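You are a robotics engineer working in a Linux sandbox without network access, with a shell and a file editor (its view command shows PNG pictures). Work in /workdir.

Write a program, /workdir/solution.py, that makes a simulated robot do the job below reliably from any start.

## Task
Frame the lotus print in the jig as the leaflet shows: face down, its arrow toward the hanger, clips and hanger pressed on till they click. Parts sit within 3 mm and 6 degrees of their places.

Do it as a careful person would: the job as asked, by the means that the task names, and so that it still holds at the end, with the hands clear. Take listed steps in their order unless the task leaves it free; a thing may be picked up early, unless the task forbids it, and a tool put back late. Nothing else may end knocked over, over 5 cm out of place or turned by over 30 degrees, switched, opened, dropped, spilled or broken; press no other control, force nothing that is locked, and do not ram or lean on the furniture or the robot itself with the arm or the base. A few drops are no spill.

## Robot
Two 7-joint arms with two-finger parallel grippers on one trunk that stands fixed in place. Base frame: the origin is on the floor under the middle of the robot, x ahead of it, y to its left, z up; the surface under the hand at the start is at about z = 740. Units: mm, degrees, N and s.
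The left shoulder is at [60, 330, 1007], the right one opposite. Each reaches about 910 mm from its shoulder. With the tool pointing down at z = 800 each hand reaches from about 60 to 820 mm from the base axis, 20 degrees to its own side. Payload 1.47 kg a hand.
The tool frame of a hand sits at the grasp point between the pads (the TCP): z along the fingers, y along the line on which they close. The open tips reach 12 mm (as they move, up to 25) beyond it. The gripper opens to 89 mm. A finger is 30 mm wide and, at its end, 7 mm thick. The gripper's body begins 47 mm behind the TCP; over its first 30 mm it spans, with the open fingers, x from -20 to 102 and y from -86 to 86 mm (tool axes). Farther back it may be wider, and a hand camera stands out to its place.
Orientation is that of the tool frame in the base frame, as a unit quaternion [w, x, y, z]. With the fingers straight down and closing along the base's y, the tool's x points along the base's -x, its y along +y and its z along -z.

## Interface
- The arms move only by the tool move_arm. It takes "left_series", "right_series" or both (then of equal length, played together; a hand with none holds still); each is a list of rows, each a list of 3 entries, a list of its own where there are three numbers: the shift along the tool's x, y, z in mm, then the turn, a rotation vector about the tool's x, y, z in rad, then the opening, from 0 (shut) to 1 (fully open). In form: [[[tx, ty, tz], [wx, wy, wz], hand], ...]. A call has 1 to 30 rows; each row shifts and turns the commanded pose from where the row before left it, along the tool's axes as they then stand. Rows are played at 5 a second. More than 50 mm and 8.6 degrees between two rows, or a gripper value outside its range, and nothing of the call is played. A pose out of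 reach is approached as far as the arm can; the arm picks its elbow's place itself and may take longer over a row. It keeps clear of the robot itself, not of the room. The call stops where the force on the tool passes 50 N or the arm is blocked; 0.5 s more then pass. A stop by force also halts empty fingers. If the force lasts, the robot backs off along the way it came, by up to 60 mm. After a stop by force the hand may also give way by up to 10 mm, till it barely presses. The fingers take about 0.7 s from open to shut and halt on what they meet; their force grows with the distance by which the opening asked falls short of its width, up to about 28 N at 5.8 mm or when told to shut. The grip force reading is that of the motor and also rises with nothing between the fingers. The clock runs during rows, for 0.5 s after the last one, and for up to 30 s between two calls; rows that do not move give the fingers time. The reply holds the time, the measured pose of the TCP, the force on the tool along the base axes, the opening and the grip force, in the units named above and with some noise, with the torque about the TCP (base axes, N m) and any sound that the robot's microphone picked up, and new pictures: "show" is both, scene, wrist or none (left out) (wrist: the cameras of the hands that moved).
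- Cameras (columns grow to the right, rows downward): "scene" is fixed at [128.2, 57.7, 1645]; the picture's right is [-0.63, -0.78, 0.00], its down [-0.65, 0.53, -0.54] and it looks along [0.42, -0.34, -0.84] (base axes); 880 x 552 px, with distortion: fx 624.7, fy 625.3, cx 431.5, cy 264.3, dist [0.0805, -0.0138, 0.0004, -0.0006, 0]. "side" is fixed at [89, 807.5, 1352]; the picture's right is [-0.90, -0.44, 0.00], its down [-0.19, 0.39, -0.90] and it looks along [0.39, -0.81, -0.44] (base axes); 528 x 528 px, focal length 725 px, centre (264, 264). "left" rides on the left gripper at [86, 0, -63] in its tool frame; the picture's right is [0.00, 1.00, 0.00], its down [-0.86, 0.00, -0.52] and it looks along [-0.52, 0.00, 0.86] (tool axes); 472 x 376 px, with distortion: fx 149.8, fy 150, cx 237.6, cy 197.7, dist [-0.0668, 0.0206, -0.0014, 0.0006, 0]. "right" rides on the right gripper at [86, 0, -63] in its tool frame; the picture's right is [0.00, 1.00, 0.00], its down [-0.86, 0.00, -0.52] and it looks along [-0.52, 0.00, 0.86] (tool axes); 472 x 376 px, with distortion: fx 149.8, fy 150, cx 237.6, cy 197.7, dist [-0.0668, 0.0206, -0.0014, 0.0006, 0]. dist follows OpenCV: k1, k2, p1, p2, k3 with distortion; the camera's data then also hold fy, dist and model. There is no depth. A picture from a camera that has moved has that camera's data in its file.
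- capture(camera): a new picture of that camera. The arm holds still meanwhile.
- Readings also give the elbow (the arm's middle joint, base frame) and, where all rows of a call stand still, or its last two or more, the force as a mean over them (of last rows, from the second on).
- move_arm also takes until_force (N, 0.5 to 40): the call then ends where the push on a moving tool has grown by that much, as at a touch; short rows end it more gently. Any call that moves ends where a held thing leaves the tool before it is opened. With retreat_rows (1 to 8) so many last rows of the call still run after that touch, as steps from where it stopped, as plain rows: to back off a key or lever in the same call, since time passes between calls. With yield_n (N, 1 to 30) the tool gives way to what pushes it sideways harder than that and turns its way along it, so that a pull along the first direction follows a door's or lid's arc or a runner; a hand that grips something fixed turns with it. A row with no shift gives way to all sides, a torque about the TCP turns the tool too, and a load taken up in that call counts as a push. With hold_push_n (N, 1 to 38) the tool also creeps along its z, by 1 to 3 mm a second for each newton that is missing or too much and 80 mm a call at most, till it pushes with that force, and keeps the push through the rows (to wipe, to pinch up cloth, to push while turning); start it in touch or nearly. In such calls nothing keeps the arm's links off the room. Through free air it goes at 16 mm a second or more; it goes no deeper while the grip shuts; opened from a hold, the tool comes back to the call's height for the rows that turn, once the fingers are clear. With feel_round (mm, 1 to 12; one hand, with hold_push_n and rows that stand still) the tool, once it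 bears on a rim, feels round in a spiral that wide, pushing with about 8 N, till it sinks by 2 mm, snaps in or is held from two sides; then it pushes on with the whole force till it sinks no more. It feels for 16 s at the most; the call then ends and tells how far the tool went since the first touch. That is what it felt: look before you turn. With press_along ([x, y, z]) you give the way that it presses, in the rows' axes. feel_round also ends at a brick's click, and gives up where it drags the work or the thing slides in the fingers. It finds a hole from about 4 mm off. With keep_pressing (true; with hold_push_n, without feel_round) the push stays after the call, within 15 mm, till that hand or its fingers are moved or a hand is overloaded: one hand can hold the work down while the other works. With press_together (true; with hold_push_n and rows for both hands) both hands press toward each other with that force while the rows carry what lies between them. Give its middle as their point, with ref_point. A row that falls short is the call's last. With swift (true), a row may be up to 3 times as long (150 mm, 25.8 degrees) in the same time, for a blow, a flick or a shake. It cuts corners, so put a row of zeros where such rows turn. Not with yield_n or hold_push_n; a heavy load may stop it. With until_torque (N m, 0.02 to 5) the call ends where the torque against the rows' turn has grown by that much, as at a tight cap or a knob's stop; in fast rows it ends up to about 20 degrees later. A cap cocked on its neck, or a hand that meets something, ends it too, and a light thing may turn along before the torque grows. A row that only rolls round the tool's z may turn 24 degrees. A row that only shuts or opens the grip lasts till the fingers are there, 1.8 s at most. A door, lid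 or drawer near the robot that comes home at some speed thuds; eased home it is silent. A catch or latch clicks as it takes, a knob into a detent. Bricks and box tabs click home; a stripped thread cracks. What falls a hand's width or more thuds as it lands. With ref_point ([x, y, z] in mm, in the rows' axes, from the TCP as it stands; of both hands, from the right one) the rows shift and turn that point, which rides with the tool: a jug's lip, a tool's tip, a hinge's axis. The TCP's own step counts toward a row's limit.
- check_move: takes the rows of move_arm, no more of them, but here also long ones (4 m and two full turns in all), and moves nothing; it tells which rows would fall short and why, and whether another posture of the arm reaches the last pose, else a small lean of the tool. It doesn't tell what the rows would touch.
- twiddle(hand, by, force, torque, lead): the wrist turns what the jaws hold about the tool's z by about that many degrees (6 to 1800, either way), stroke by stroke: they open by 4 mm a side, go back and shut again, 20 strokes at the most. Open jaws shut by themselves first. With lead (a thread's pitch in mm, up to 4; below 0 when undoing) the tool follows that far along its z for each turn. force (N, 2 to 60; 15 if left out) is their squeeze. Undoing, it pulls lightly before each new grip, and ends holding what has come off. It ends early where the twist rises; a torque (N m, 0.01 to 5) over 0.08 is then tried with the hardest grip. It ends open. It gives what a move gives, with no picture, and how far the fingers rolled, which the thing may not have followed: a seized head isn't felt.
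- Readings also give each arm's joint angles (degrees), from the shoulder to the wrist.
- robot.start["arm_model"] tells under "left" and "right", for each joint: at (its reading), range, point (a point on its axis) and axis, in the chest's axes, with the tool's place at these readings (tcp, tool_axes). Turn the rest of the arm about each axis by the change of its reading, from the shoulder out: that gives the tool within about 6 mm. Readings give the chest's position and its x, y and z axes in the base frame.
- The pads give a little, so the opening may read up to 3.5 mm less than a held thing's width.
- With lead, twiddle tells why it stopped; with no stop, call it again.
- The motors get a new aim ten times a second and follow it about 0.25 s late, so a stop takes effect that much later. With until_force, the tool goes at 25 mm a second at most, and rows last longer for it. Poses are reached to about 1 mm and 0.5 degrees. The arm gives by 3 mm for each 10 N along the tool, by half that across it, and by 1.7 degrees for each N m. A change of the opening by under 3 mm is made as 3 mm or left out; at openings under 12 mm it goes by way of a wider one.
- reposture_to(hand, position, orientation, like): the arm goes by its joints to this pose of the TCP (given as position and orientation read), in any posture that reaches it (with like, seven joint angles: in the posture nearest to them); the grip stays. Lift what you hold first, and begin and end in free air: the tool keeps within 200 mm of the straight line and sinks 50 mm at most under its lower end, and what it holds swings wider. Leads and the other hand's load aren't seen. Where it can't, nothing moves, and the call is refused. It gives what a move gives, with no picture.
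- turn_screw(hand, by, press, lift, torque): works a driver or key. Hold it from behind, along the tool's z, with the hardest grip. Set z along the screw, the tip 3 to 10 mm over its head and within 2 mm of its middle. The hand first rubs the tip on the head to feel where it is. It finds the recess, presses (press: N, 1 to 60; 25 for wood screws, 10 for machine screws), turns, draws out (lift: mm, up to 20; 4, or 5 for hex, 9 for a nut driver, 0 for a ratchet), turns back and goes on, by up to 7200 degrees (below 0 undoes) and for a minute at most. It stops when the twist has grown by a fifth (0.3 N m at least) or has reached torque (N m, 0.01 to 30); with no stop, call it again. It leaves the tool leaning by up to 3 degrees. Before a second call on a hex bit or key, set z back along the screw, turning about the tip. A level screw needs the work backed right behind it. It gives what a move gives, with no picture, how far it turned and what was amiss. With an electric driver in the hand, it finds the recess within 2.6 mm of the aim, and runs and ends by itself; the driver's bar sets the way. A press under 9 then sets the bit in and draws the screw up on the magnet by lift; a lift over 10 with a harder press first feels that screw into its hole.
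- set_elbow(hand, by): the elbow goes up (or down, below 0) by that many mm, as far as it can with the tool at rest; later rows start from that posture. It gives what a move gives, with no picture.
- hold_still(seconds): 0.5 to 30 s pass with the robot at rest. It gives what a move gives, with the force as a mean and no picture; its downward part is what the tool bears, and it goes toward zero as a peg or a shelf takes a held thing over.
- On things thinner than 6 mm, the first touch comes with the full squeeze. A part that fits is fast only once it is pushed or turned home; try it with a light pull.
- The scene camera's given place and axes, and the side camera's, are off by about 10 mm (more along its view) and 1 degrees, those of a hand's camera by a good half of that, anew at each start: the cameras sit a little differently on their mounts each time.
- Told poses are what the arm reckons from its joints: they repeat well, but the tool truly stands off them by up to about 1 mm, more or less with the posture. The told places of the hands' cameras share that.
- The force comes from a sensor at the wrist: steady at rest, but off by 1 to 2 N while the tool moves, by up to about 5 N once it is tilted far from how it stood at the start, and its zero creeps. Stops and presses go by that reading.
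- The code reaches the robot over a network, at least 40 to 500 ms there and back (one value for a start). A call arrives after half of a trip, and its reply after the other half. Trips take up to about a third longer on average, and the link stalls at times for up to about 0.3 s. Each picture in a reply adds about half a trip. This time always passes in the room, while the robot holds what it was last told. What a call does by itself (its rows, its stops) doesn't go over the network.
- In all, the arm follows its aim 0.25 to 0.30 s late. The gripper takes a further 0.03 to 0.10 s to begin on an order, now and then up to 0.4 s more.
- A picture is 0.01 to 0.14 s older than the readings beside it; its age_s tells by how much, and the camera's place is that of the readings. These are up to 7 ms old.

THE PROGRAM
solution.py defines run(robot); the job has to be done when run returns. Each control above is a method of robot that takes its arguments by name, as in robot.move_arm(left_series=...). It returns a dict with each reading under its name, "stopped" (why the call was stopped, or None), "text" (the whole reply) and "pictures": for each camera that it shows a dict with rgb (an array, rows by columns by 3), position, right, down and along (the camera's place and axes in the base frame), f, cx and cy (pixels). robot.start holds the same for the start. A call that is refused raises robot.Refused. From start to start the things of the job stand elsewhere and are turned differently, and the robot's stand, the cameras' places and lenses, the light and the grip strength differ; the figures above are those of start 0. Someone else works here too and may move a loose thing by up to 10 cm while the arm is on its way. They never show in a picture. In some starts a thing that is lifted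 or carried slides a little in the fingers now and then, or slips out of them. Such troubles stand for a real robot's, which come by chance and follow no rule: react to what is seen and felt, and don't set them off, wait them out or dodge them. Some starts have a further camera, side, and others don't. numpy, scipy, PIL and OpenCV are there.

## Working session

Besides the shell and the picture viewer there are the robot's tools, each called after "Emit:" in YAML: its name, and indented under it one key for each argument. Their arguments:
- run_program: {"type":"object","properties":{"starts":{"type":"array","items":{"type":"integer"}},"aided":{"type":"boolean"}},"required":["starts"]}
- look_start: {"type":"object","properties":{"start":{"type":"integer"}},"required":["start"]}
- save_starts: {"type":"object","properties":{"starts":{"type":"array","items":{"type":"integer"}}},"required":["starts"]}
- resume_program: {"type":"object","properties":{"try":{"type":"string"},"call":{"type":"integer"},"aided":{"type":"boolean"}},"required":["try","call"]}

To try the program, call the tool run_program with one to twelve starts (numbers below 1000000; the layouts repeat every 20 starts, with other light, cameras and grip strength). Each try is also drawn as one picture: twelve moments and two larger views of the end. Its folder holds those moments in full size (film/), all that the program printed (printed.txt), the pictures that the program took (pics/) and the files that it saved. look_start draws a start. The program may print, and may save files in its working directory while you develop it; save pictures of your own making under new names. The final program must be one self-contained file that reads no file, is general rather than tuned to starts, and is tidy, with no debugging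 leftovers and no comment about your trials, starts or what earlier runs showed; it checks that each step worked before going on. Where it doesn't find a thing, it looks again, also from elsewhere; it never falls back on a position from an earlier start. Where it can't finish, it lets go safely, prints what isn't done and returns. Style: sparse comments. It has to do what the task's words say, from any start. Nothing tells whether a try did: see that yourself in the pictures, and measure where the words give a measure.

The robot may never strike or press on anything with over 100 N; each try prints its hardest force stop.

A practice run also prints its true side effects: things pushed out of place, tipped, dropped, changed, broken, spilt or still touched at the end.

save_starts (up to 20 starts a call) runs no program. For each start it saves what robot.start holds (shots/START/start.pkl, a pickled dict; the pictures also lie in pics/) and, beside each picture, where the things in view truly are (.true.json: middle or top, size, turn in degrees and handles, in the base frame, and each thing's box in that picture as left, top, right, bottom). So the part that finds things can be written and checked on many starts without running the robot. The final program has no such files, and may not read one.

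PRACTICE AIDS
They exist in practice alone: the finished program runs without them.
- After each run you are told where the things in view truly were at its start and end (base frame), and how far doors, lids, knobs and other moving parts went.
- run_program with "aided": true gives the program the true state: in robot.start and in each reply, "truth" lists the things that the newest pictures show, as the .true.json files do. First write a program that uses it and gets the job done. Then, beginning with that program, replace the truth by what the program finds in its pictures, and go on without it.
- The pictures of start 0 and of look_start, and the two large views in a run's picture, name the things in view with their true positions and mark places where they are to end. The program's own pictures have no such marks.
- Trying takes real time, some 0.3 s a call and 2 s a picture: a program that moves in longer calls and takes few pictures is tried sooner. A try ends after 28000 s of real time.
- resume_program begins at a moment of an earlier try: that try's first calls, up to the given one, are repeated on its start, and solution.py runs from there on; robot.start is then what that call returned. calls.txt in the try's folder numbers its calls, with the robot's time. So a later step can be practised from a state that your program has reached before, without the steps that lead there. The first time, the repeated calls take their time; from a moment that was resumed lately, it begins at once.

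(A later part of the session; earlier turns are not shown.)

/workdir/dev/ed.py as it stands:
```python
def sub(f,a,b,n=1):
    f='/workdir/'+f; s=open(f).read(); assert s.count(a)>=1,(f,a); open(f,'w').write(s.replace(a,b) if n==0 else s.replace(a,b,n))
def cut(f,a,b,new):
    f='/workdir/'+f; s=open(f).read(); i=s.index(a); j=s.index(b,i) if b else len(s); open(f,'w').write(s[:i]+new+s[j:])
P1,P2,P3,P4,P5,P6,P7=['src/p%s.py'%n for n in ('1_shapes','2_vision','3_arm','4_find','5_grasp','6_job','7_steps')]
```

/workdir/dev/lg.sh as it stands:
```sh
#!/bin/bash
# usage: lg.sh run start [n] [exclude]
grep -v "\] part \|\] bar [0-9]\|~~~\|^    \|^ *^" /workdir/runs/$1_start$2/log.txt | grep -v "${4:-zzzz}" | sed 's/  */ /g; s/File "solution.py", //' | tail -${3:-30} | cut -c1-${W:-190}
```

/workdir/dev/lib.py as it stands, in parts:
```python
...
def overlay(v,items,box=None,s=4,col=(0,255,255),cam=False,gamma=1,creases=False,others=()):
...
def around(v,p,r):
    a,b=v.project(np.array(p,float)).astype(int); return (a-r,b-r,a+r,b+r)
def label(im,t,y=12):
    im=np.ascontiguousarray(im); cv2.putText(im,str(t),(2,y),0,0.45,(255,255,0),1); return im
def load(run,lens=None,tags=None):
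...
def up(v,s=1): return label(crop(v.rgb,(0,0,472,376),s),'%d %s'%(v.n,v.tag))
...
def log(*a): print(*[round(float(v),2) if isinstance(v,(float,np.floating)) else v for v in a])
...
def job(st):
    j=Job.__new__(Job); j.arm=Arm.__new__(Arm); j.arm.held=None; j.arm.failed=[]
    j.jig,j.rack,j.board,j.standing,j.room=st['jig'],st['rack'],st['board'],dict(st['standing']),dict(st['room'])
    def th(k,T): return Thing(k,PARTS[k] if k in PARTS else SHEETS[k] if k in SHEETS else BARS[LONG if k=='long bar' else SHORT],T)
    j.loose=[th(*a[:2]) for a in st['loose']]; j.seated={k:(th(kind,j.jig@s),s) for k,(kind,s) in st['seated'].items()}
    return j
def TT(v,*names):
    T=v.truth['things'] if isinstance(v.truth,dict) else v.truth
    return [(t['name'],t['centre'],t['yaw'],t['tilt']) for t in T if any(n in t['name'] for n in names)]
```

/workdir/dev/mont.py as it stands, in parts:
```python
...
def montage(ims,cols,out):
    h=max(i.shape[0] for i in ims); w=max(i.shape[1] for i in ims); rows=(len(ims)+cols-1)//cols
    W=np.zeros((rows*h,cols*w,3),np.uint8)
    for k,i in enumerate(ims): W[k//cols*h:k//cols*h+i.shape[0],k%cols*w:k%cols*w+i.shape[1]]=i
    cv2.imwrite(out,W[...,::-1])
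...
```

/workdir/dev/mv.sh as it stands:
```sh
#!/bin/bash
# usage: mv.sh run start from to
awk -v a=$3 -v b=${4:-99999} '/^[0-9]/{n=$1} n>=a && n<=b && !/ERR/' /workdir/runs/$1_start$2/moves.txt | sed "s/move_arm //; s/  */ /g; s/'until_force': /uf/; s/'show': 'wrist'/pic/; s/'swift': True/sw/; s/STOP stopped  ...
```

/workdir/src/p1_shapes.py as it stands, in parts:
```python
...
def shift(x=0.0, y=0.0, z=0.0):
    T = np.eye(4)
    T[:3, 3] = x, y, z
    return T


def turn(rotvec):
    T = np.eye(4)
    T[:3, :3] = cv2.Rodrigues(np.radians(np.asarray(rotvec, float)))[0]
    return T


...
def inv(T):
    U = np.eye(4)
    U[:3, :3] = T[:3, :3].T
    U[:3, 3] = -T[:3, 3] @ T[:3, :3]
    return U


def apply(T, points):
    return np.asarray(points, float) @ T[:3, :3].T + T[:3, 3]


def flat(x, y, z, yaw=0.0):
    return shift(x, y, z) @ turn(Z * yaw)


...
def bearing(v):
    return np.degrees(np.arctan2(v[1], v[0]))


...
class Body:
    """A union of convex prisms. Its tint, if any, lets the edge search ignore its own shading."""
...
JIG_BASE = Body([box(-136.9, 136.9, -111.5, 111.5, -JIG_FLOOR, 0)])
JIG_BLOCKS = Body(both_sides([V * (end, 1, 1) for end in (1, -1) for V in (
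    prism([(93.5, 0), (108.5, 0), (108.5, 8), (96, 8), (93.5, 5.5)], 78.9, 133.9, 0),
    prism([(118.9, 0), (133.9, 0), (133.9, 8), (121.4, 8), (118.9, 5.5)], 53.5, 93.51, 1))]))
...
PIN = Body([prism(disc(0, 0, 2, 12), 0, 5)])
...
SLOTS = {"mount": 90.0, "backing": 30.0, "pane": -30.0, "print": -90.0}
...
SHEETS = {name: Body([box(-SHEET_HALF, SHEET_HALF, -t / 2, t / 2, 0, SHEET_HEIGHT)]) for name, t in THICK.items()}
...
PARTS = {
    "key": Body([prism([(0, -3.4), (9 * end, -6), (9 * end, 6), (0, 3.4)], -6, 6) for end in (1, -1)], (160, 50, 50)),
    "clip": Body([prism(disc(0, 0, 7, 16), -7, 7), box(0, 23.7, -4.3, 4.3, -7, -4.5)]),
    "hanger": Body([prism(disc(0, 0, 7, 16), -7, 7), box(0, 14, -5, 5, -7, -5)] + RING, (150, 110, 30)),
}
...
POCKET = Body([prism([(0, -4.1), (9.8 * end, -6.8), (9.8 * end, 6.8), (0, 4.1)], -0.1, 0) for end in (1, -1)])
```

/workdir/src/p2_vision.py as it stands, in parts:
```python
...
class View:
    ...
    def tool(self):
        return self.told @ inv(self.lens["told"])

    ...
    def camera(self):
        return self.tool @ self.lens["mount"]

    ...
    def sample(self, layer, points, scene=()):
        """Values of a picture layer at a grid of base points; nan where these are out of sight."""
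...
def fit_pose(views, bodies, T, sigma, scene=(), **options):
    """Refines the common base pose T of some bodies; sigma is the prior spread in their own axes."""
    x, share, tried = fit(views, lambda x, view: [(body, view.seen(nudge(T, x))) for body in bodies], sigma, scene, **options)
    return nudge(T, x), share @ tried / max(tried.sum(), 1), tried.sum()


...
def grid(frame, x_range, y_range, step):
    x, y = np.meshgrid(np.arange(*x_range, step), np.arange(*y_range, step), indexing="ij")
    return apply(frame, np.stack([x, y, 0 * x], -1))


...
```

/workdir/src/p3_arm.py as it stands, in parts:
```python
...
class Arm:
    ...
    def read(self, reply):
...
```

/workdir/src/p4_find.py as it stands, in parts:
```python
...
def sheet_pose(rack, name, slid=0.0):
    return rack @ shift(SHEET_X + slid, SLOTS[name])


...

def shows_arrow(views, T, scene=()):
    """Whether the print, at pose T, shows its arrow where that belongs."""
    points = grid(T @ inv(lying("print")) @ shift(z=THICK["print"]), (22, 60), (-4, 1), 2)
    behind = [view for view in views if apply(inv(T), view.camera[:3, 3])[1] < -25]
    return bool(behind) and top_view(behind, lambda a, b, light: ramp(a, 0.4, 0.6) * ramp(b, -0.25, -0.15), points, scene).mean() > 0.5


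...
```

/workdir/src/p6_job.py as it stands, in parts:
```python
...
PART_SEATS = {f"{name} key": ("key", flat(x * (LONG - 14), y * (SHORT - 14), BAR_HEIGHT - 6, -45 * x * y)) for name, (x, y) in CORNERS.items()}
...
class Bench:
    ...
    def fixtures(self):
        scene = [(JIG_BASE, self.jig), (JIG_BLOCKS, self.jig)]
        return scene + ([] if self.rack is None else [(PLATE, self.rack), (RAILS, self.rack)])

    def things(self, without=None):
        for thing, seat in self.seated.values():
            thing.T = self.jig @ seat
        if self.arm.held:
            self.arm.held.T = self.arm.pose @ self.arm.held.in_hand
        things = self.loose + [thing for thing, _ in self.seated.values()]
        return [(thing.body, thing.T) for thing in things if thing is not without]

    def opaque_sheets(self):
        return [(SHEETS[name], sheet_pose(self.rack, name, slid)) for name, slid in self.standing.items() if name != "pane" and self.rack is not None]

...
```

```bash
cd /workdir/dev; W=200 ./lg.sh 018 23 400 "line \|Traceback\|\] jig\|^$" | awk '/CKPT mount/{p=1} p' | head -12; echo; W=200 ./lg.sh 018 27 400 "line \|Traceback\|\] jig\|^$" | awk '/CKPT pane/{p=1} p' | grep -v "\] rack" | head -12; echo;  W=200 ./lg.sh 018 38 400 "line \|Traceback\|\] jig\|^$" | awk '/CKPT print/{p=1} p' | grep -v "\] rack" | head -16; grep -n "STOP" ../runs/018_start38/moves.txt | grep -v "changed by" | cut -c1-330
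```

```text
[c272 p73] CKPT mount 272
[c274 p74] rack [-1.22 0.42 0. ] 0.75 424.0
[c277 p74] take mount 2.0 2.0 [-0.27 0.02 -0.56] [ 0.6 -0.2 0. ]
<run_path>.Lost: the mount slipped out of the fingers
[c282 p77] sheet fits mount [-0.09 -0.07 -0.13 -0.05 -0.08] ['(677.7 -438.7 813.4 y-1.7 t91.2)', '(683.9 -439.0 808.6 y-0.8 t90.0)', '(671.8 -437.7 818.1 y-3.3 t90.0)']
[c285 p80] sheet fits mount [ 0.06 0.09 -0.03 0.01 0.01] ['(605.7 -373.6 797.0 y-2.3 t120.3)', '(605.7 -374.1 794.6 y-2.7 t121.2)', '(604.9 -377.1 794.8 y-2.0 t124.1)']
[c288 p83] sheet fits mount [-0.05 -0.02 -0. -0.01 -0.07] ['(660.9 -377.8 813.5 y-2.3 t90.6)', '(604.0 -400.2 793.9 y-2.3 t56.6)', '(599.9 -528.8 799.0 y-1.8 t123.2)']
[c288 p83] TRUTH [('cream window mount', [661.0, -380.0, 811.0], 89.0, 90)] mine [ 650.95 -376.94 827.2 ]
<run_path>.Lost: the mount is not to be found
[c292 p86] sheet fits mount [ 0.12 -0.15 0. -0.15 -0.09] ['(605.4 -404.3 757.2 y-3.2 t7.9)', '(684.5 -437.7 804.7 y0.1 t91.4)', '(675.9 -436.7 812.4 y-2.7 t89.3)']
[c295 p89] sheet fits mount [-0. 0.08 -0.03 -0.05 -0.01] ['(605.6 -376.3 794.4 y-2.4 t123.3)', '(605.7 -373.3 796.1 y-3.4 t121.0)', '(660.5 -378.2 813.6 y-2.3 t90.4)']
[c298 p92] sheet fits mount [ 0.03 0.06 -0.01 -0.16 0.02] ['(593.2 -213.1 809.3 y0.4 t56.8)', '(594.2 -217.1 812.0 y2.2 t61.1)', '(604.0 -400.6 792.9 y-2.3 t54.9)']

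[c198 p59] CKPT pane 198
[c202 p60] take mount 2.0 1.9 [-0.55 0.71 0.12] [-0.1 0.5 -0.2]
[c203 p60] slid mount 88 88.4 [-0.4 0.6 -0.6]
[c210 p61] take backing 4.0 4.3 [ 0.33 -0.34 0.39] [-0.3 -0.1 0. ]
[c211 p61] slid backing 88 -56.5 [-0.5 0.1 -0.2]
[c218 p62] take pane 3.0 2.9 [-0.77 0.48 0.45] [-0.2 0.1 -0.2]
[c219 p62] slid pane -248.3 -246.9 [-0.2 0.2 -0.9]
[c222 p62] DROPPED pane (-186.4 109.8 31.9 y0.0 t35.1)
<run_path>.Lost: the pane was dropped
[c226 p65] sheet fits pane [ 0.02 0.01 0. -0. -0.01] ['(285.2 -289.1 792.9 y5.8 t63.9)', '(285.3 -285.0 800.5 y8.3 t73.3)', '(285.4 -289.8 792.6 y4.4 t61.0)']
[c230 p68] sheet fits pane [-0.03 -0.03 -0.05 -0.01 -0.03] ['(285.6 -286.3 738.8 y5.2 t2.5)', '(284.2 -284.5 740.2 y5.5 t3.2)', '(284.7 -284.8 738.2 y5.5 t4.5)']
[c234 p71] sheet fits pane [0.21 0.2 0.19 0.1 0.08] ['(388.5 -368.0 746.7 y0.6 t4.3)', '(388.0 -366.4 742.4 y-0.4 t2.0)', '(388.4 -366.4 744.8 y0.9 t5.3)']

[c269 p67] CKPT print 269
[c276 p69] take backing 4.0 4.3 [-0.62 -0.18 -0.21] [ 0.3 -0.4 0.3]
[c277 p69] slid backing 88 88.2 [ 0.4 -0.6 -0.3]
[c284 p70] take print 2.0 2.2 [-0.2 -0.07 0.53] [ 0.1 -0.1 0.6]
[c285 p70] slid print -103.6 -103.3 [ 0.6 -0.3 -0.1]
[c288 p70] DROPPED print (-43.6 78.8 31.6 y-0.1 t34.9)
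<run_path>.Lost: the print was dropped
[c292 p73] sheet fits print [0.92 0.92 0.92 0.92 0.92] ['(399.0 -486.4 768.8 y8.8 t3.3)', '(399.0 -486.4 768.8 y8.8 t3.3)', '(399.0 -486.4 768.8 y8.8 t3.3)']
[c292 p73] sheet found print (-59.8 -246.0 17.1 y8.6 t3.3) (-109.7 56.6 22.8 y8.7 t90.6) 1
[c292 p73] TRUTH [('lotus print', [399.0, -486.0, 768.0], -81.0, 3)] mine [ 398.96 -486.4 769.75]
[c292 p73] fallen sheet [ -59.87 -246.02 8.13] ('(387.7 -418.1 781.7 y-171.2 t125.3)', '(386.9 -438.2 850.5 y-171.2 t125.3)', array([ 0. , 0. , 138.52]))
<run_path>.Lost: the print has something in its way
[c299 p76] sheet fits print [0.9 0.9 0.9 0.9 0.9] ['(399.1 -486.6 768.9 y8.8 t3.4)', '(399.1 -486.6 768.9 y8.8 t3.3)', '(399.1 -486.5 769.0 y8.8 t3.3)']
[c299 p76] sheet found print (-60.0 -244.7 17.3 y8.4 t3.3) (-109.6 56.4 22.8 y8.7 t90.5) 1
[c299 p76] TRUTH [('lotus print', [399.0, -486.0, 768.0], -81.0, 3)] mine [ 399.04 -486.56 769.9 ]
[c299 p76] fallen sheet [ -60.03 -244.65 8.28] ('(387.8 -418.3 781.9 y8.8 t125.4)', '(386.9 -438.6 850.7 y8.8 t125.4)', array([ 0. , 0. , 138.52]))
375:225 move_arm 17 {} t 504.8 [428.0, -171.6, 806.9] w 40.0 0.1 F [-1.2, 1.0, 3.8] M [0.19, 0.08, -0.01] J [ 16  20  22 124 -36  68  62] E [ 193 -272 1267] STOP stopped in row 16 (right hand): the force on the tool passed its limit at 50 N (the readings are from after the stop); the commanded pose is now the measured one {'stop
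```

```bash
cd /workdir/dev; ./mv.sh 018 38 223 226 | cut -c1-200; ./lg.sh 018 38 400 | grep -n "c22[0-9]" | cut -c1-150;  ./mv.sh 018 38 293 295 | cut -c1-200; echo; ./mv.sh 018 27 210 212 | cut -c1-200; cat > t64.py <<'E'
from lib import *
ims=[]
vs=load('018_start27'); v=vs[60]; print(v.state['standing'],v.state['room'],[(k,apply(inv(v.state['rack']),T[:3,3]).round()) for k,T,_ in v.state['loose']])
ims.append(up(vs[60])); ims.append(up(vs[61]))
vs=load('018_start38'); ims.append(up(vs[71])); print([(k,apply(inv(vs[71].state['rack']),T[:3,3]).round()) for k,T,_ in vs[71].state['loose']])
vs=load('018_start23'); ims+=[up(v) for v in vs[74:77]]
montage(ims,3,'/workdir/v/a.png')
E
python3 t64.py
```

```text
223 2 {} t 499.9 [428.0 -224.6 871.3] w 25.9 0.1 F [0.0 -0.3 0.0] M [0.08 0.01 -0.03] J [ 11 6 21 129 -33 70 51] E [ 134 -296 1293] 2.1s
224 2 {} t 501.1 [428.0 -224.6 871.2] w 40.0 0.5 F [0.2 -0.5 0.1] M [0.11 0.05 -0.04] J [ 11 6 21 129 -33 70 51] E [ 134 -296 1293] 2.1s
225 17 {} t 504.8 [428.0 -171.6 806.9] w 40.0 0.1 F [-1.2 1.0 3.8] M [0.19 0.08 -0.01] J [ 16 20 22 124 -36 68 62] E [ 193 -272 1267] STOP row 16 the force on the tool passed its limit at 50 N (the re
226 2 {} t 505.8 [427.7 -173.4 836.6] w 40.0 0.1 F [-0.3 -0.5 0.3] M [0.08 0.0 -0.01] J [ 16 16 23 123 -34 71 59] E [ 175 -277 1276] {'stops so far': '1 the hardest at 50 N'} 1.1s
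119:[c221 p60] sheet foot True [-0.38 -0.74 2.18] [ 0. -0.4 0.1] [0.16, 0.0, 0.0]
120:[c227 p61] jig [-0.66 -0.8 0. ] 0.9 116.0
293 18 {sw} t 652.6 [383.5 -394.1 799.0] w 25.6 0.1 F [0.5 -0.5 0.4] M [0.09 0.08 -0.08] J [ 46 7 -27 154 -68 57 -111] E [ 134 -288 1292] {'stops so far': '1 the hardest at 50 N'} 7.2s
294 16 {uf2.5} t 654.4 [384.5 -400.6 794.7] w 25.6 0.0 F [0.4 -0.9 1.0] M [0.1 0.1 -0.08] J [ 45 8 -28 154 -69 55 -110] E [ 138 -287 1291] STOP row 6 touch
295 4 {} t 655.9 [379.1 -371.7 814.9] w 25.6 0.1 F [0.5 -0.8 0.2] M [0.1 0.07 -0.08] J [ 48 4 -24 153 -63 61 -113] E [ 120 -296 1296] {'stops so far': '1 the hardest at 50 N'} 2.5s

210 2 {} t 499.0 [413.1 -435.4 887.1] w 4.3 26.5 F [-0.3 -0.1 0.0] M [0.03 -0.05 0.03] J [ 14 -15 -30 145 -10 48 -10] E [ 34 -363 1302] 2.1s
211 29 {uf4} t 502.8 [475.2 -435.1 887.0] w 4.3 26.3 F [-0.5 0.1 -0.2] M [-0.01 -0.05 -0.01] J [ 16 -2 -30 133 -1 48 -14] E [ 100 -346 1302] STOP row 11 touch
212 1 {} t 503.7 [475.6 -435.1 886.9] w 4.3 26.7 F [0.3 0.1 1.3] M [-0.02 -0.01 -0.01] J [ 16 -2 -30 133 -1 48 -14] E [ 100 -346 1301] 1.5s
{'mount': np.float64(88.40429816700663), 'backing': np.float64(-118.5995150125489), 'pane': 0.0, 'print': 0.0} {'mount': 88, 'backing': 88, 'pane': np.float64(85.79999999999998), 'print': np.float64(85.79999999999998)} [('hanger', array([ -27., -189.,   -1.])), ('clip', array([-13., 121.,   7.])), ('clip', array([-44., 143.,   2.])), ('clip', array([-103.,  -52.,    7.])), ('clip', array([-89., 100.,   7.]))]
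[('hanger', array([  70., -143.,    1.])), ('clip', array([-170.,  122.,   -1.])), ('clip', array([-67., -38.,   7.])), ('clip', array([-132.,   -9.,    7.])), ('clip', array([-218.,  122.,   -1.])), ('print', array([-44.,  79.,  32.]))]
```

View /workdir/v/a.png

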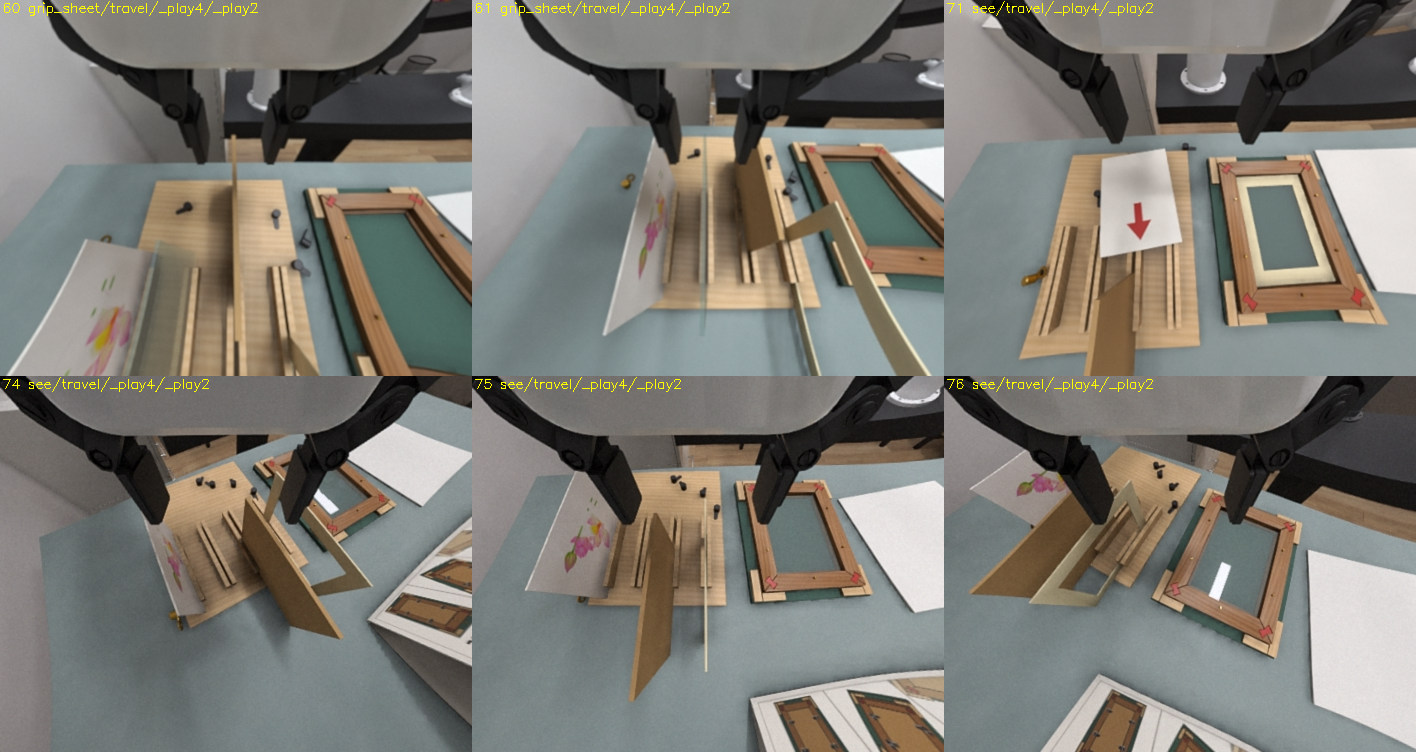

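```bash
cd /workdir/dev; cat > e1.py <<'E'
exec(open('ed.py').read())
sub(P4,'def shows_arrow','''def find_in_slot(views, name, rack, scene):
    """How far a sheet that stands in its slot has been slid, and the share of its outline that shows there."""
    tries = []
    for slid in range(-135, 100, 9):
        T, share, tried = fit_pose(views, [SHEETS[name]], sheet_pose(rack, name, slid), [5, 0.5, 0.3, 2.5, 0.1, 0.3], scene, radii=(4, 2.5, 1.5, 1.2), spacing=4)
        tries.append((share * tried / (tried + 15), (inv(sheet_pose(rack, name)) @ T)[0, 3]))
    log('in slot', name, np.round(sorted(tries)[::-1][:6], 2).tolist())  #dbg
    return max(tries)[::-1]


def shows_arrow''')
E
python3 e1.py; cat > t64.py <<'E'
from lib import *
from multiprocessing import Pool
import lib
def one(a):
    run,n=a; V=load(run)[n:n+3]; j=job(V[0].state); out=[]
    for name in SLOTS:
        last=[]; lib.log=lambda *a:last.extend(a[2])
        st=dict(V[0].state['standing']); j.standing={k:v for k,v in st.items() if k!=name}
        t=time.time(); s,sh=find_in_slot(V,name,j.rack,j.fixtures()+j.opaque_sheets())
        far=[l for l in last if abs(l[1]-s)>15][:1]
        q=TT(V[1],name); q=q and round(apply(inv(sheet_pose(j.rack,name)),q[0][1])[0])
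        out.append('%s %s: %.0f %.2f %s'%(name[:3],q,s,sh,far))
    return '%s %d '%(run[-2:],n)+' | '.join(out)
C=[('018_start23',n) for n in (74,77,80)]+[('018_start%d'%s,11) for s in (20,21,26,27,33,38,39)]+[('018_start27',62),('018_start38',70),('017_start24',3),('017_start24',6)]
for o in Pool(8).map(one,C): print(o)
E
python3 t64.py
```

```text
23 74 mou 67: 67 0.81 [[0.7, 47.15]] | bac 88: 84 0.66 [[0.58, 62.06]] | pan -41: 98 0.48 [[0.48, 52.57]] | pri 1: 0 0.86 [[0.55, 38.74]]
23 77 mou 67: 67 0.83 [[0.66, 46.88]] | bac 88: 88 0.86 [[0.59, 71.81]] | pan -41: -65 0.50 [[0.47, 35.73]] | pri 1: 0 0.81 [[0.53, -19.91]]
23 80 mou 67: 67 0.73 [[0.65, 47.22]] | bac 88: 81 0.65 [[0.63, 97.75]] | pan -41: 11 0.49 [[0.46, -17.33]] | pri 1: 0 0.74 [[0.54, 17.16]]
20 11 mou 0: -0 0.85 [[0.64, -20.22]] | bac 0: -0 0.92 [[0.58, -17.38]] | pan 0: -1 0.60 [[0.5, -26.85]] | pri -1: -0 0.76 [[0.54, 61.57]]
21 11 mou 0: -0 0.77 [[0.46, -20.22]] | bac 0: -0 0.90 [[0.56, 19.18]] | pan 0: -1 0.50 [[0.38, -17.01]] | pri 0: -0 0.68 [[0.48, 54.56]]
26 11 mou 0: -0 0.73 [[0.45, -55.13]] | bac 0: -0 0.91 [[0.6, 34.28]] | pan 0: -2 0.62 [[0.52, 36.78]] | pri 0: -1 0.76 [[0.6, 38.34]]
27 11 mou 1: 0 0.50 [[0.41, -19.39]] | bac 0: -0 0.92 [[0.54, 33.09]] | pan 0: -1 0.53 [[0.46, 42.46]] | pri 0: -1 0.72 [[0.49, 54.09]]
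33 11 mou 0: -1 0.50 [[0.46, 19.25]] | bac 0: -1 0.90 [[0.59, -16.79]] | pan 0: -2 0.59 [[0.47, -27.67]] | pri -1: -1 0.76 [[0.58, 41.63]]
38 11 mou 0: -0 0.73 [[0.51, 19.88]] | bac 0: -0 0.92 [[0.55, 32.89]] | pan 0: -1 0.55 [[0.45, -17.67]] | pri 0: 0 0.75 [[0.54, -18.35]]
39 11 mou 0: -0 0.66 [[0.64, -19.75]] | bac 0: -0 0.93 [[0.67, 28.28]] | pan 0: -1 0.63 [[0.58, 42.63]] | pri 0: -1 0.84 [[0.67, 41.71]]
27 62 mou 89: 89 0.65 [[0.45, 67.83]] | bac -56: -57 0.75 [[0.47, -73.05]] | pan -417: 29 0.58 [[0.58, 44.76]] | pri 0: -2 0.62 [[0.36, -36.8]]
38 70 mou -61: -45 0.31 [[0.28, -97.89]] | bac 89: 89 0.66 [[0.57, 58.33]] | pan -60: 90 0.49 [[0.46, 71.51]] | pri -119: -8 0.27 [[0.26, 96.78]]
24 3 mou 87: 86 0.59 [[0.49, 53.32]] | bac 87: 87 0.75 [[0.55, 22.31]] | pan -103: 9 0.46 [[0.44, -9.26]] | pri -1: -0 0.80 [[0.45, -35.02]]
24 6 mou 87: 88 0.64 [[0.61, 70.1]] | bac 87: 88 0.73 [[0.58, 27.76]] | pan -74: 11 0.40 [[0.39, -107.79]] | pri -1: 1 0.59 [[0.33, -61.62]]
```

```bash
cd /workdir/dev; cat > t64.py <<'E'
from lib import *
for s in 20,21,26,27,33,38:
    V=load('018_start%d'%s)[10:15]; j=job(V[-1].state); o=[]
    for name in 'mount','backing','print':
        T=sheet_pose(j.rack,name); pts=grid(T@turn(X*90),(-80,80),(113,122),4)
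        sc=[x for x in j.opaque_sheets() if x[0] is not SHEETS[name]]
        for side in 1,-1:
            W=[v for v in V if side*apply(inv(T),v.camera[:3,3])[1]>25]
            if W: o.append('%s%+d %s'%(name[:3],side,np.nanmedian([v.sample(v.image,pts,sc) for v in W],axis=(0,1,2)).round()))
    print(s,*o)
E
python3 t64.py 2>/dev/null; W=170 ./lg.sh 018 33 900 "line \|Traceback\|\] jig\|^$\|last look\|in hand\|\] rack\|\] push\|\] pin \|pocket" | awk '/CKPT near left key/{p=1} p' | grep -v "dab" | awk '/CKPT far right key/{q=1} /CKPT far right clip/{q=0} !q' | head -44
```

```text
20 mou+1 [125. 115.  92.] mou-1 [110.  97.  73.] bac+1 [95. 76. 49.] bac-1 [96. 75. 47.] pri+1 [152. 154. 153.] pri-1 [128. 132. 128.]
21 mou+1 [130. 119.  94.] mou-1 [104.  94.  69.] bac+1 [103.  83.  54.] bac-1 [101.  78.  48.] pri+1 [150. 152. 150.] pri-1 [148. 144. 139.]
26 mou+1 [129. 117.  93.] mou-1 [111. 100.  73.] bac+1 [110.  89.  57.] bac-1 [100.  76.  46.] pri+1 [155. 155. 153.] pri-1 [161. 167. 166.]
27 mou+1 [119. 111.  87.] mou-1 [105.  95.  71.] bac+1 [103.  83.  55.] bac-1 [105.  81.  50.] pri+1 [154. 155. 151.] pri-1 [167. 174. 171.]
33 mou+1 [127. 115.  91.] mou-1 [111. 101.  75.] bac+1 [104.  83.  54.] bac-1 [112.  85.  53.] pri+1 [154. 153. 149.] pri-1 [186. 181. 169.]
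38 mou+1 [126. 116.  90.] mou-1 [104.  93.  68.] bac+1 [103.  83.  54.] bac-1 [95. 73. 45.] pri+1 [149. 149. 146.] pri-1 [132. 135. 132.]
[c98 p40] CKPT near left key 98
[c101 p42] pinch key (291.0 -477.6 751.3 y137.7 t65.8) (25.5, 33.5, False) -90.0 [-0. -0. -0.] [-9. 0. 22.97]
[c104 p43] take key 25.5 15.2 [-0.07 0.21 3.43] [-3. 0.5 8.4]
[c107 p43] set down key 60.0 27.32 -2.56 [-0.5 -0.5 2.6]
[c111 p45] pinch key (411.0 -16.0 752.1 y1.1 t0.0) (12, 20, True) -179.0 [-0. -0. -0.] [ 0. 0. 25.02]
[c114 p46] take key 12 12.6 [0.45 0.87 0.74] [0. 0. 0.7]
[c116 p47] seat key 0 26 [-1.05 0.15 0. ] 0.07
[c158 p48] seat key 0 26 [ 2.54 1.72 -0. ] 0.03
[c201 p48] set down key 0.0 0.0 0.0 [0.3 0. 1. ]
<run_path>.Trouble: the key does not find its place
[c206 p50] pinch key (407.1 -14.8 752.1 y40.3 t90.0) (18, 26, False) -50.0 [ 0. 0. -0.] [-13. 0. 23.1]
[c209 p51] take key 18 18.1 [ 0.13 0.44 -0.14] [ 0.2 -0.1 0.8]
[c213 p51] set down key 65.0 25.0 -0.28 [-0.3 -0.5 3. ]
[c217 p53] pinch key (403.0 -15.4 752.1 y89.1 t0.0) (18, 26, True) 179.0 [ 0. 0. -0.] [-0. -0. 25.1]
[c220 p54] take key 18 18.5 [ 0.28 1.56 -0.24] [ 0. -0.1 0.8]
[c222 p55] seat key 0 26 [-0.66 2.37 0. ] 0.01
[c224 p55] entered key 1 [0.07 0.19 6.58] 11.6 0.98 (np.float64(135.14658979067764), array([ 0., -0., 0.]))
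[c228 p55] height near left key -0.21
[c567 p119] CKPT far right clip 567
<run_path>.Lost: the clip is not where it was
<run_path>.Lost: the clip is not where it was
[c597 p139] pinch clip (398.9 -409.2 755.2 y-169.5 t0.0) (14, 22, True) -109.0 [-0. -0. 0.] [ 0. 0. 24.06]
[c600 p140] take clip 14 14.1 [0.59 0.31 0.43] [-0.1 0.1 0.1]
[c605 p142] set down clip 0.0 0.0 -0.54 [0.1 0.3 0.4]
<run_path>.Trouble: the clip does not find its place
[c610 p144] pinch clip (408.0 -15.3 753.1 y160.3 t0.0) (14, 22, True) -140.0 [-0. -0. -0.] [ 0. 0. 24.06]
[c613 p145] take clip 14 14.1 [-0.65 -0.06 0.09] [-0.1 0.1 0. ]
[c618 p147] set down clip 0.0 0.0 -0.6 [0. 0.2 0.3]
<run_path>.Trouble: the clip does not find its place
[c623 p149] pinch clip (407.6 -15.6 753.1 y160.3 t0.0) (14, 22, True) -140.0 [ 0. -0. -0.] [-0. -0. 24.06]
[c626 p150] take clip 14 14.1 [ 0.9 0.5 -0.8] [-0.1 0.1 -0.2]
[c631 p152] set down clip 0.0 0.0 -0.6 [-0.3 0.1 0.4]
<run_path>.Trouble: the clip does not find its place
[c633 p152] CKPT far left clip 633
[c635 p154] pinch clip (407.6 -16.7 753.1 y161.1 t0.0) (14, 22, True) -124.0 [-0. -0. 0.] [-0. -0. 24.06]
[c638 p155] take clip 14 14.1 [0.09 0.77 0.89] [-0.3 0. -0.1]
[c640 p156] seat clip 0 26 [-1.37 0.41 -0. ] -0.0
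[c654 p156] entered clip 7 [-0.76 0.47 0.29] 4.19 0.99 (np.float64(-15.014609705497005), array([-0., 0., -0.]))
[c658 p158] seated clip [-0.06 -0.92 1.24] [-0.03 -0.12 -1.03] 0.79 173.0 [(np.float64(-0.1), np.float64(0.78)), (np.float64(10.6), np.float64(0.71)), (np.float64(-1.0), 
[c661 p158] height far left clip 1.19
[c667 p158] CKPT hanger 667
[c669 p160] pinch hanger (451.1 -653.3 752.9 y55.0 t9.5) (14, 22, False) 85.0 [-0.64 -0. -0. ] [-0. 0. 23.97]
[c672 p161] take hanger 14 14.1 [-0. -0.08 -0.24] [-0.3 0. -0.1]
[c676 p161] set down hanger 10.0 0.56 4.43 [-0.1 0. 0. ]
```

```bash
cd /workdir/dev; grep "c11[5-9] \|c12[0-9] \|c60[2-4] \|c6[89][0-9] \|c7[0-9][0-9] " ../runs/018_start33/log.txt | grep -v "\] jig\|line " | sed 's/  */ /g' | cut -c1-120 | head -34; cat > t64.py <<'E'
from lib import *
vs=load('018_start33'); ims=[]
for n in 46,47,54,140:
    v=vs[n]; j=job(v.state); k,T,ih=v.state['held']; S=j.jig@PART_SEATS['near left key' if k=='key' else 'far right clip'][1]
    it=[(PARTS[k],v.tool@ih)]+([(POCKET,S@shift(z=6))] if k=='key' else [(PIN,S@shift(z=-7))])
    ims.append(label(overlay(v,it,around(v,S[:3,3]+[0,0,10],40),4),n))
for n in 161,162,163,164:
    v=vs[n]; q=[T for k,T,_ in vs[161].state['loose'] if k=='hanger'][0]
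    ims.append(label(overlay(v,[(PARTS['hanger'],q)],around(v,q[:3,3],40),4),'%d %s'%(n,v.tag)))
montage(ims,4,'/workdir/v/a.png')
E
python3 t64.py
```

```text
[c116 p47] in hand key [-0.94 0.09 -0. 0. -0. -0.01] [0.83] [24.]
[c116 p47] pocket 0.56 25.0
[c116 p47] seat key 0 26 [-1.05 0.15 0. ] 0.07
[c118 p47] dab key [-0. 0.1] [ 0.95 -0.7 10.09] [0.1 0.1 0.9] [0.02, 0.01, 0.01]
[c120 p47] dab key [-1.3 0.1] [-0.95 0.51 11.29] [0.3 0. 0.3] [0.05, 0.02, 0.0]
[c122 p47] dab key [ 0.3 -0.2] [ 0.25 -0.13 10.99] [ 0.2 -0.1 0.5] [0.05, 0.01, 0.02]
[c124 p47] dab key [-0.6 -0.3] [ 0.1 -0.84 10.39] [0. 0.2 1.3] [0.02, 0.01, 0.01]
[c126 p47] dab key [-0.5 -0.4] [ 0.52 -1.27 10.89] [-0.3 0.4 0.7] [0.02, 0.0, 0.01]
[c128 p47] dab key [-0.5 -0.4] [-0.39 -0.48 10.29] [0.5 0.9 1.2] [0.06, 0.03, 0.02]
[c602 p141] in hand clip [-0.33 0.12 -0. -0. -0. 0. ] [0.48] [27.]
[c603 p142] in hand clip [-0.36 0.07 0. -0. -0. 0. ] [0.48] [27.]
[c680 p163] part hanger (404.8 -16.4 753.1 y-109.0 t0.0) [0.45 0.46] 0.77
[c680 p163] part hanger (404.8 -16.4 753.1 y-108.9 t0.0) [0.45 0.46] 0.78
[c680 p163] Traceback (most recent call last):
[c684 p166] part hanger (405.7 -16.6 753.1 y-111.2 t0.0) [0.28 0.79 0.65] 0.57
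[c686 p168] part hanger (404.8 -16.5 753.1 y-109.1 t0.0) [0.42 0.44] 0.94
[c686 p168] part hanger (404.8 -16.6 753.1 y-109.2 t0.0) [0.42 0.45] 0.99
[c686 p168] Traceback (most recent call last):
[c690 p171] part hanger (405.7 -16.6 755.9 y-107.7 t8.2) [0.22 0.83 0.53] -0.73
[c692 p173] part hanger (404.8 -16.5 753.1 y-108.9 t0.0) [0.51 0.46] 0.15
[c692 p173] part hanger (404.8 -16.5 753.1 y-108.9 t0.0) [0.46 0.51] 0.1
[c692 p173] Traceback (most recent call last):
[c696 p176] part hanger (405.3 -16.3 753.1 y-109.9 t0.0) [0.31 0.8 0.54] -0.87
[c698 p178] part hanger (404.9 -16.5 753.1 y-109.1 t0.0) [0.48 0.45] 0.71
[c698 p178] part hanger (404.8 -16.5 753.1 y-108.9 t0.0) [0.48 0.45] 0.76
[c698 p178] Traceback (most recent call last):
[c702 p181] part hanger (405.5 -16.5 753.1 y-110.8 t0.0) [0.27 0.79 0.54] -0.77
[c704 p183] part hanger (405.0 -16.4 753.1 y-109.1 t0.0) [0.48 0.44] 0.42
[c704 p183] part hanger (405.0 -16.4 753.1 y-109.3 t0.0) [0.48 0.44] 0.36
[c704 p183] Traceback (most recent call last):
[c706 p184] real 2492.32 ['the far right clip is not in place', 'the hanger is not in place']
```

View /workdir/v/a.png

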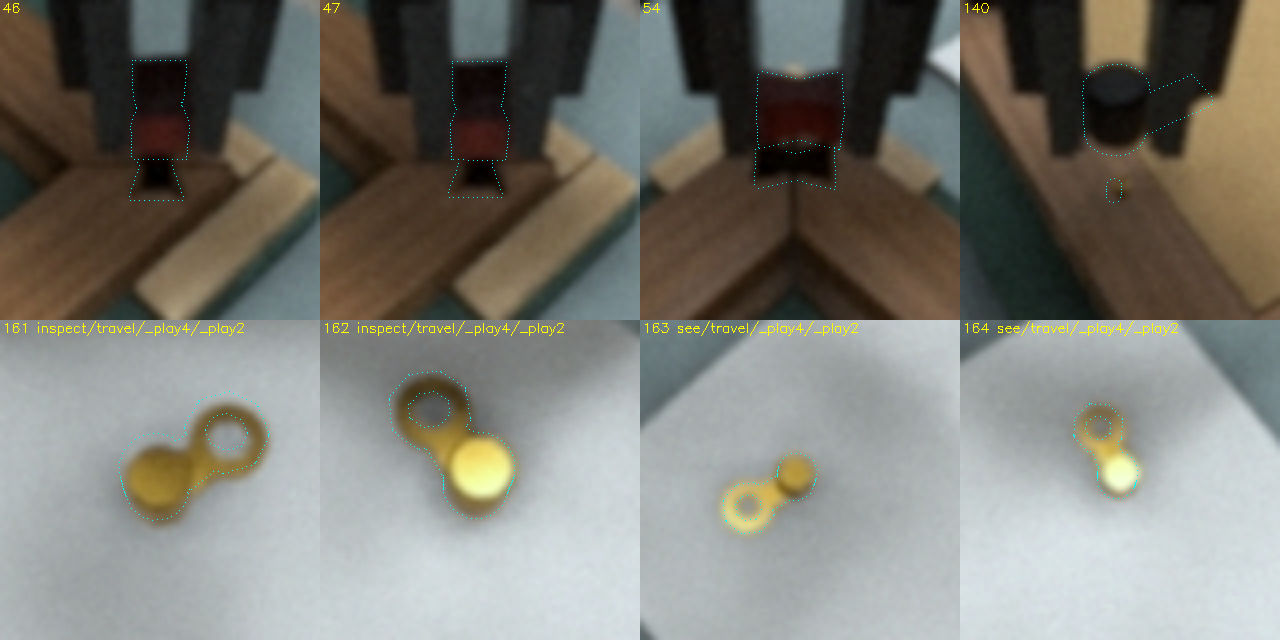

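```bash
cd /workdir/dev; cat > t65.py <<'E'
from lib import *
from multiprocessing import Pool
import lib,re; lib.log=lambda *a:0
num=lambda s:[float(x) for x in re.findall(r'-?\d+\.?\d*',s)]
def one(run):
    vs=load(run); out=[]; last=None; name=None
    for l in open('/workdir/runs/%s/log.txt'%run):
        if 'CKPT' in l: name=' '.join(l.split()[3:-1])
        if '] seat key' in l: last=(int(l.split()[1][1:-1])-1,num(l.split(']',1)[1])[2:6])
        if 'entered key' in l and last and name in PART_SEATS:
            e=num(l.split('key',1)[1]); n,off=last; v=vs[n]; j=job(v.state); seat=PART_SEATS[name][1]; mark=shift(z=6)
            k,T,ih=v.state['held']; held=[(PARTS['key'],v.tool@ih)]
            old=j.jig@seat@flat(*off[:2],0,off[3])@mark
            sight=v.camera[:3,3]-apply(v.tool,ih[:3,3]); level=flat(0,0,0,bearing(sight))
            true=old[:3,3]+level[:3,:2]@e[1:3]
            bars=[Body([apply(s,V) for V in t.body.prisms]) for t,s in j.seated.values() if 'bar' in t.kind]
            J,share,tried=fit_pose([v],bars+[JIG_BLOCKS,JIG_BASE],j.jig,[2.5,2.5,0.01,0.01,0.01,0.3],held,radii=(5,3,2,1.5,1.2),spacing=3)
            fr=J@seat@mark
            pk,sh,_=fit_pose([v],[POCKET],fr,[0.5,0.5,0.05,0.01,0.01,0.5],j.things()+held,radii=(1.5,1.2,1.2),spacing=1.5)
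            d=lambda p:(level[:3,:2].T@(true-p[:3,3]))
            out.append([*d(j.jig@seat),*d(old),*d(fr),*d(pk),share,sh,e[0],v.width])
    return out
runs=[os.path.basename(r) for r in sorted(glob.glob('/workdir/runs/01[28]*'))]
R=np.array(sum(Pool(8).map(one,runs),[])); print(len(R))
for m in R[:,-1]<15,R[:,-1]>15: print(m.sum(),'mean',R[m].mean(0),'\n std',R[m].std(0),'\n max',abs(R[m]).max(0),R[m].min(0)[8:10])
E
python3 t65.py; grep -h "\] part " ../runs/018_start*/log.txt | python3 -c "
import sys,re,collections,numpy as np
H=collections.defaultdict(list)
for l in sys.stdin:
    k=l.split()[3]; s=[float(x) for x in l.split('[')[2].split(']')[0].split()]
    if len(s)==2: H[k].append(min(s))
for k in H: print(k,len(H[k]),np.sort(H[k])[:16].round(2))
"; grep "c5[6-9][0-9] " ../runs/018_start33/log.txt | grep "part clip" | cut -c1-110 | head
```

```text
28
8 mean [-0.95 -0.37  0.31 -0.13 -0.19 -0.66  0.14 -0.42  0.65  0.75  1.12 11.99] 
 std [1.59 0.67 0.76 0.23 1.29 1.4  1.41 1.23 0.04 0.16 0.33 0.06] 
 max [ 3.84  1.25  1.73  0.44  2.38  2.46  2.71  2.58  0.72  0.97  2.   12.1 ] [0.59 0.53]
20 mean [-1.23 -0.07 -0.05 -0.17 -0.25 -0.02 -0.16  0.05  0.74  0.86  2.3  18.15] 
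 std [0.87 0.59 0.61 0.45 0.77 0.86 0.69 0.75 0.08 0.11 2.67 0.27] 
 max [ 3.12  1.51  1.1   1.26  2.01  1.64  2.17  1.93  0.86  1.   13.   18.8 ] [0.54 0.61]
key 56 [-0.73  0.86  0.88  1.    1.07  1.08  1.12  1.13  1.13  1.15  1.15  1.16
  1.16  1.17  1.17  1.18]
clip 39 [-0.82 -0.15  0.02  0.07  0.07  0.08  0.12  0.12  0.14  0.14  0.15  0.15
  0.16  0.2   0.26  0.42]
hanger 16 [-0.09  0.42  0.42  0.44  0.44  0.45  0.45  0.45  0.45  0.46  0.46  0.93
  1.02  1.02  1.25  1.26]
[c573 p125] part clip (399.2 -409.0 755.2 y-170.3 t0.0) [1.33 0.51 1.1  0.02] -1.17
[c573 p125] part clip (240.9 -393.2 747.2 y73.7 t180.0) [0.55 1.32 1.47 1.34] 1.29
[c573 p125] part clip (546.4 -350.6 743.4 y-14.9 t90.2) [0.17 0.63 0.83 1.18] -14.77
[c573 p125] part clip (240.5 -403.3 747.2 y-81.7 t0.0) [-0.15  1.22  1.43  1.4 ] 1.78
[c573 p125] part clip (239.9 -525.3 742.0 y-82.8 t74.9) [ 0.62 -0.21  0.07 -0.15] -5.63
[c573 p125] part clip (244.6 -468.8 749.8 y79.9 t147.5) [-0.67  0.37  1.71  1.56] 1.36
[c579 p128] part clip (238.1 -407.6 750.2 y84.3 t92.0) [-0.15  0.24] 3.83
[c584 p131] part clip (398.1 -408.8 755.2 y-171.1 t0.0) [1.17 1.3  1.36] -2.26
[c590 p134] part clip (237.6 -416.9 754.5 y146.2 t84.2) [-0.82  0.14] -9.05
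[c595 p137] part clip (172.2 -444.9 741.6 y96.1 t180.0) [1.46 1.48 1.51] -4.55
```

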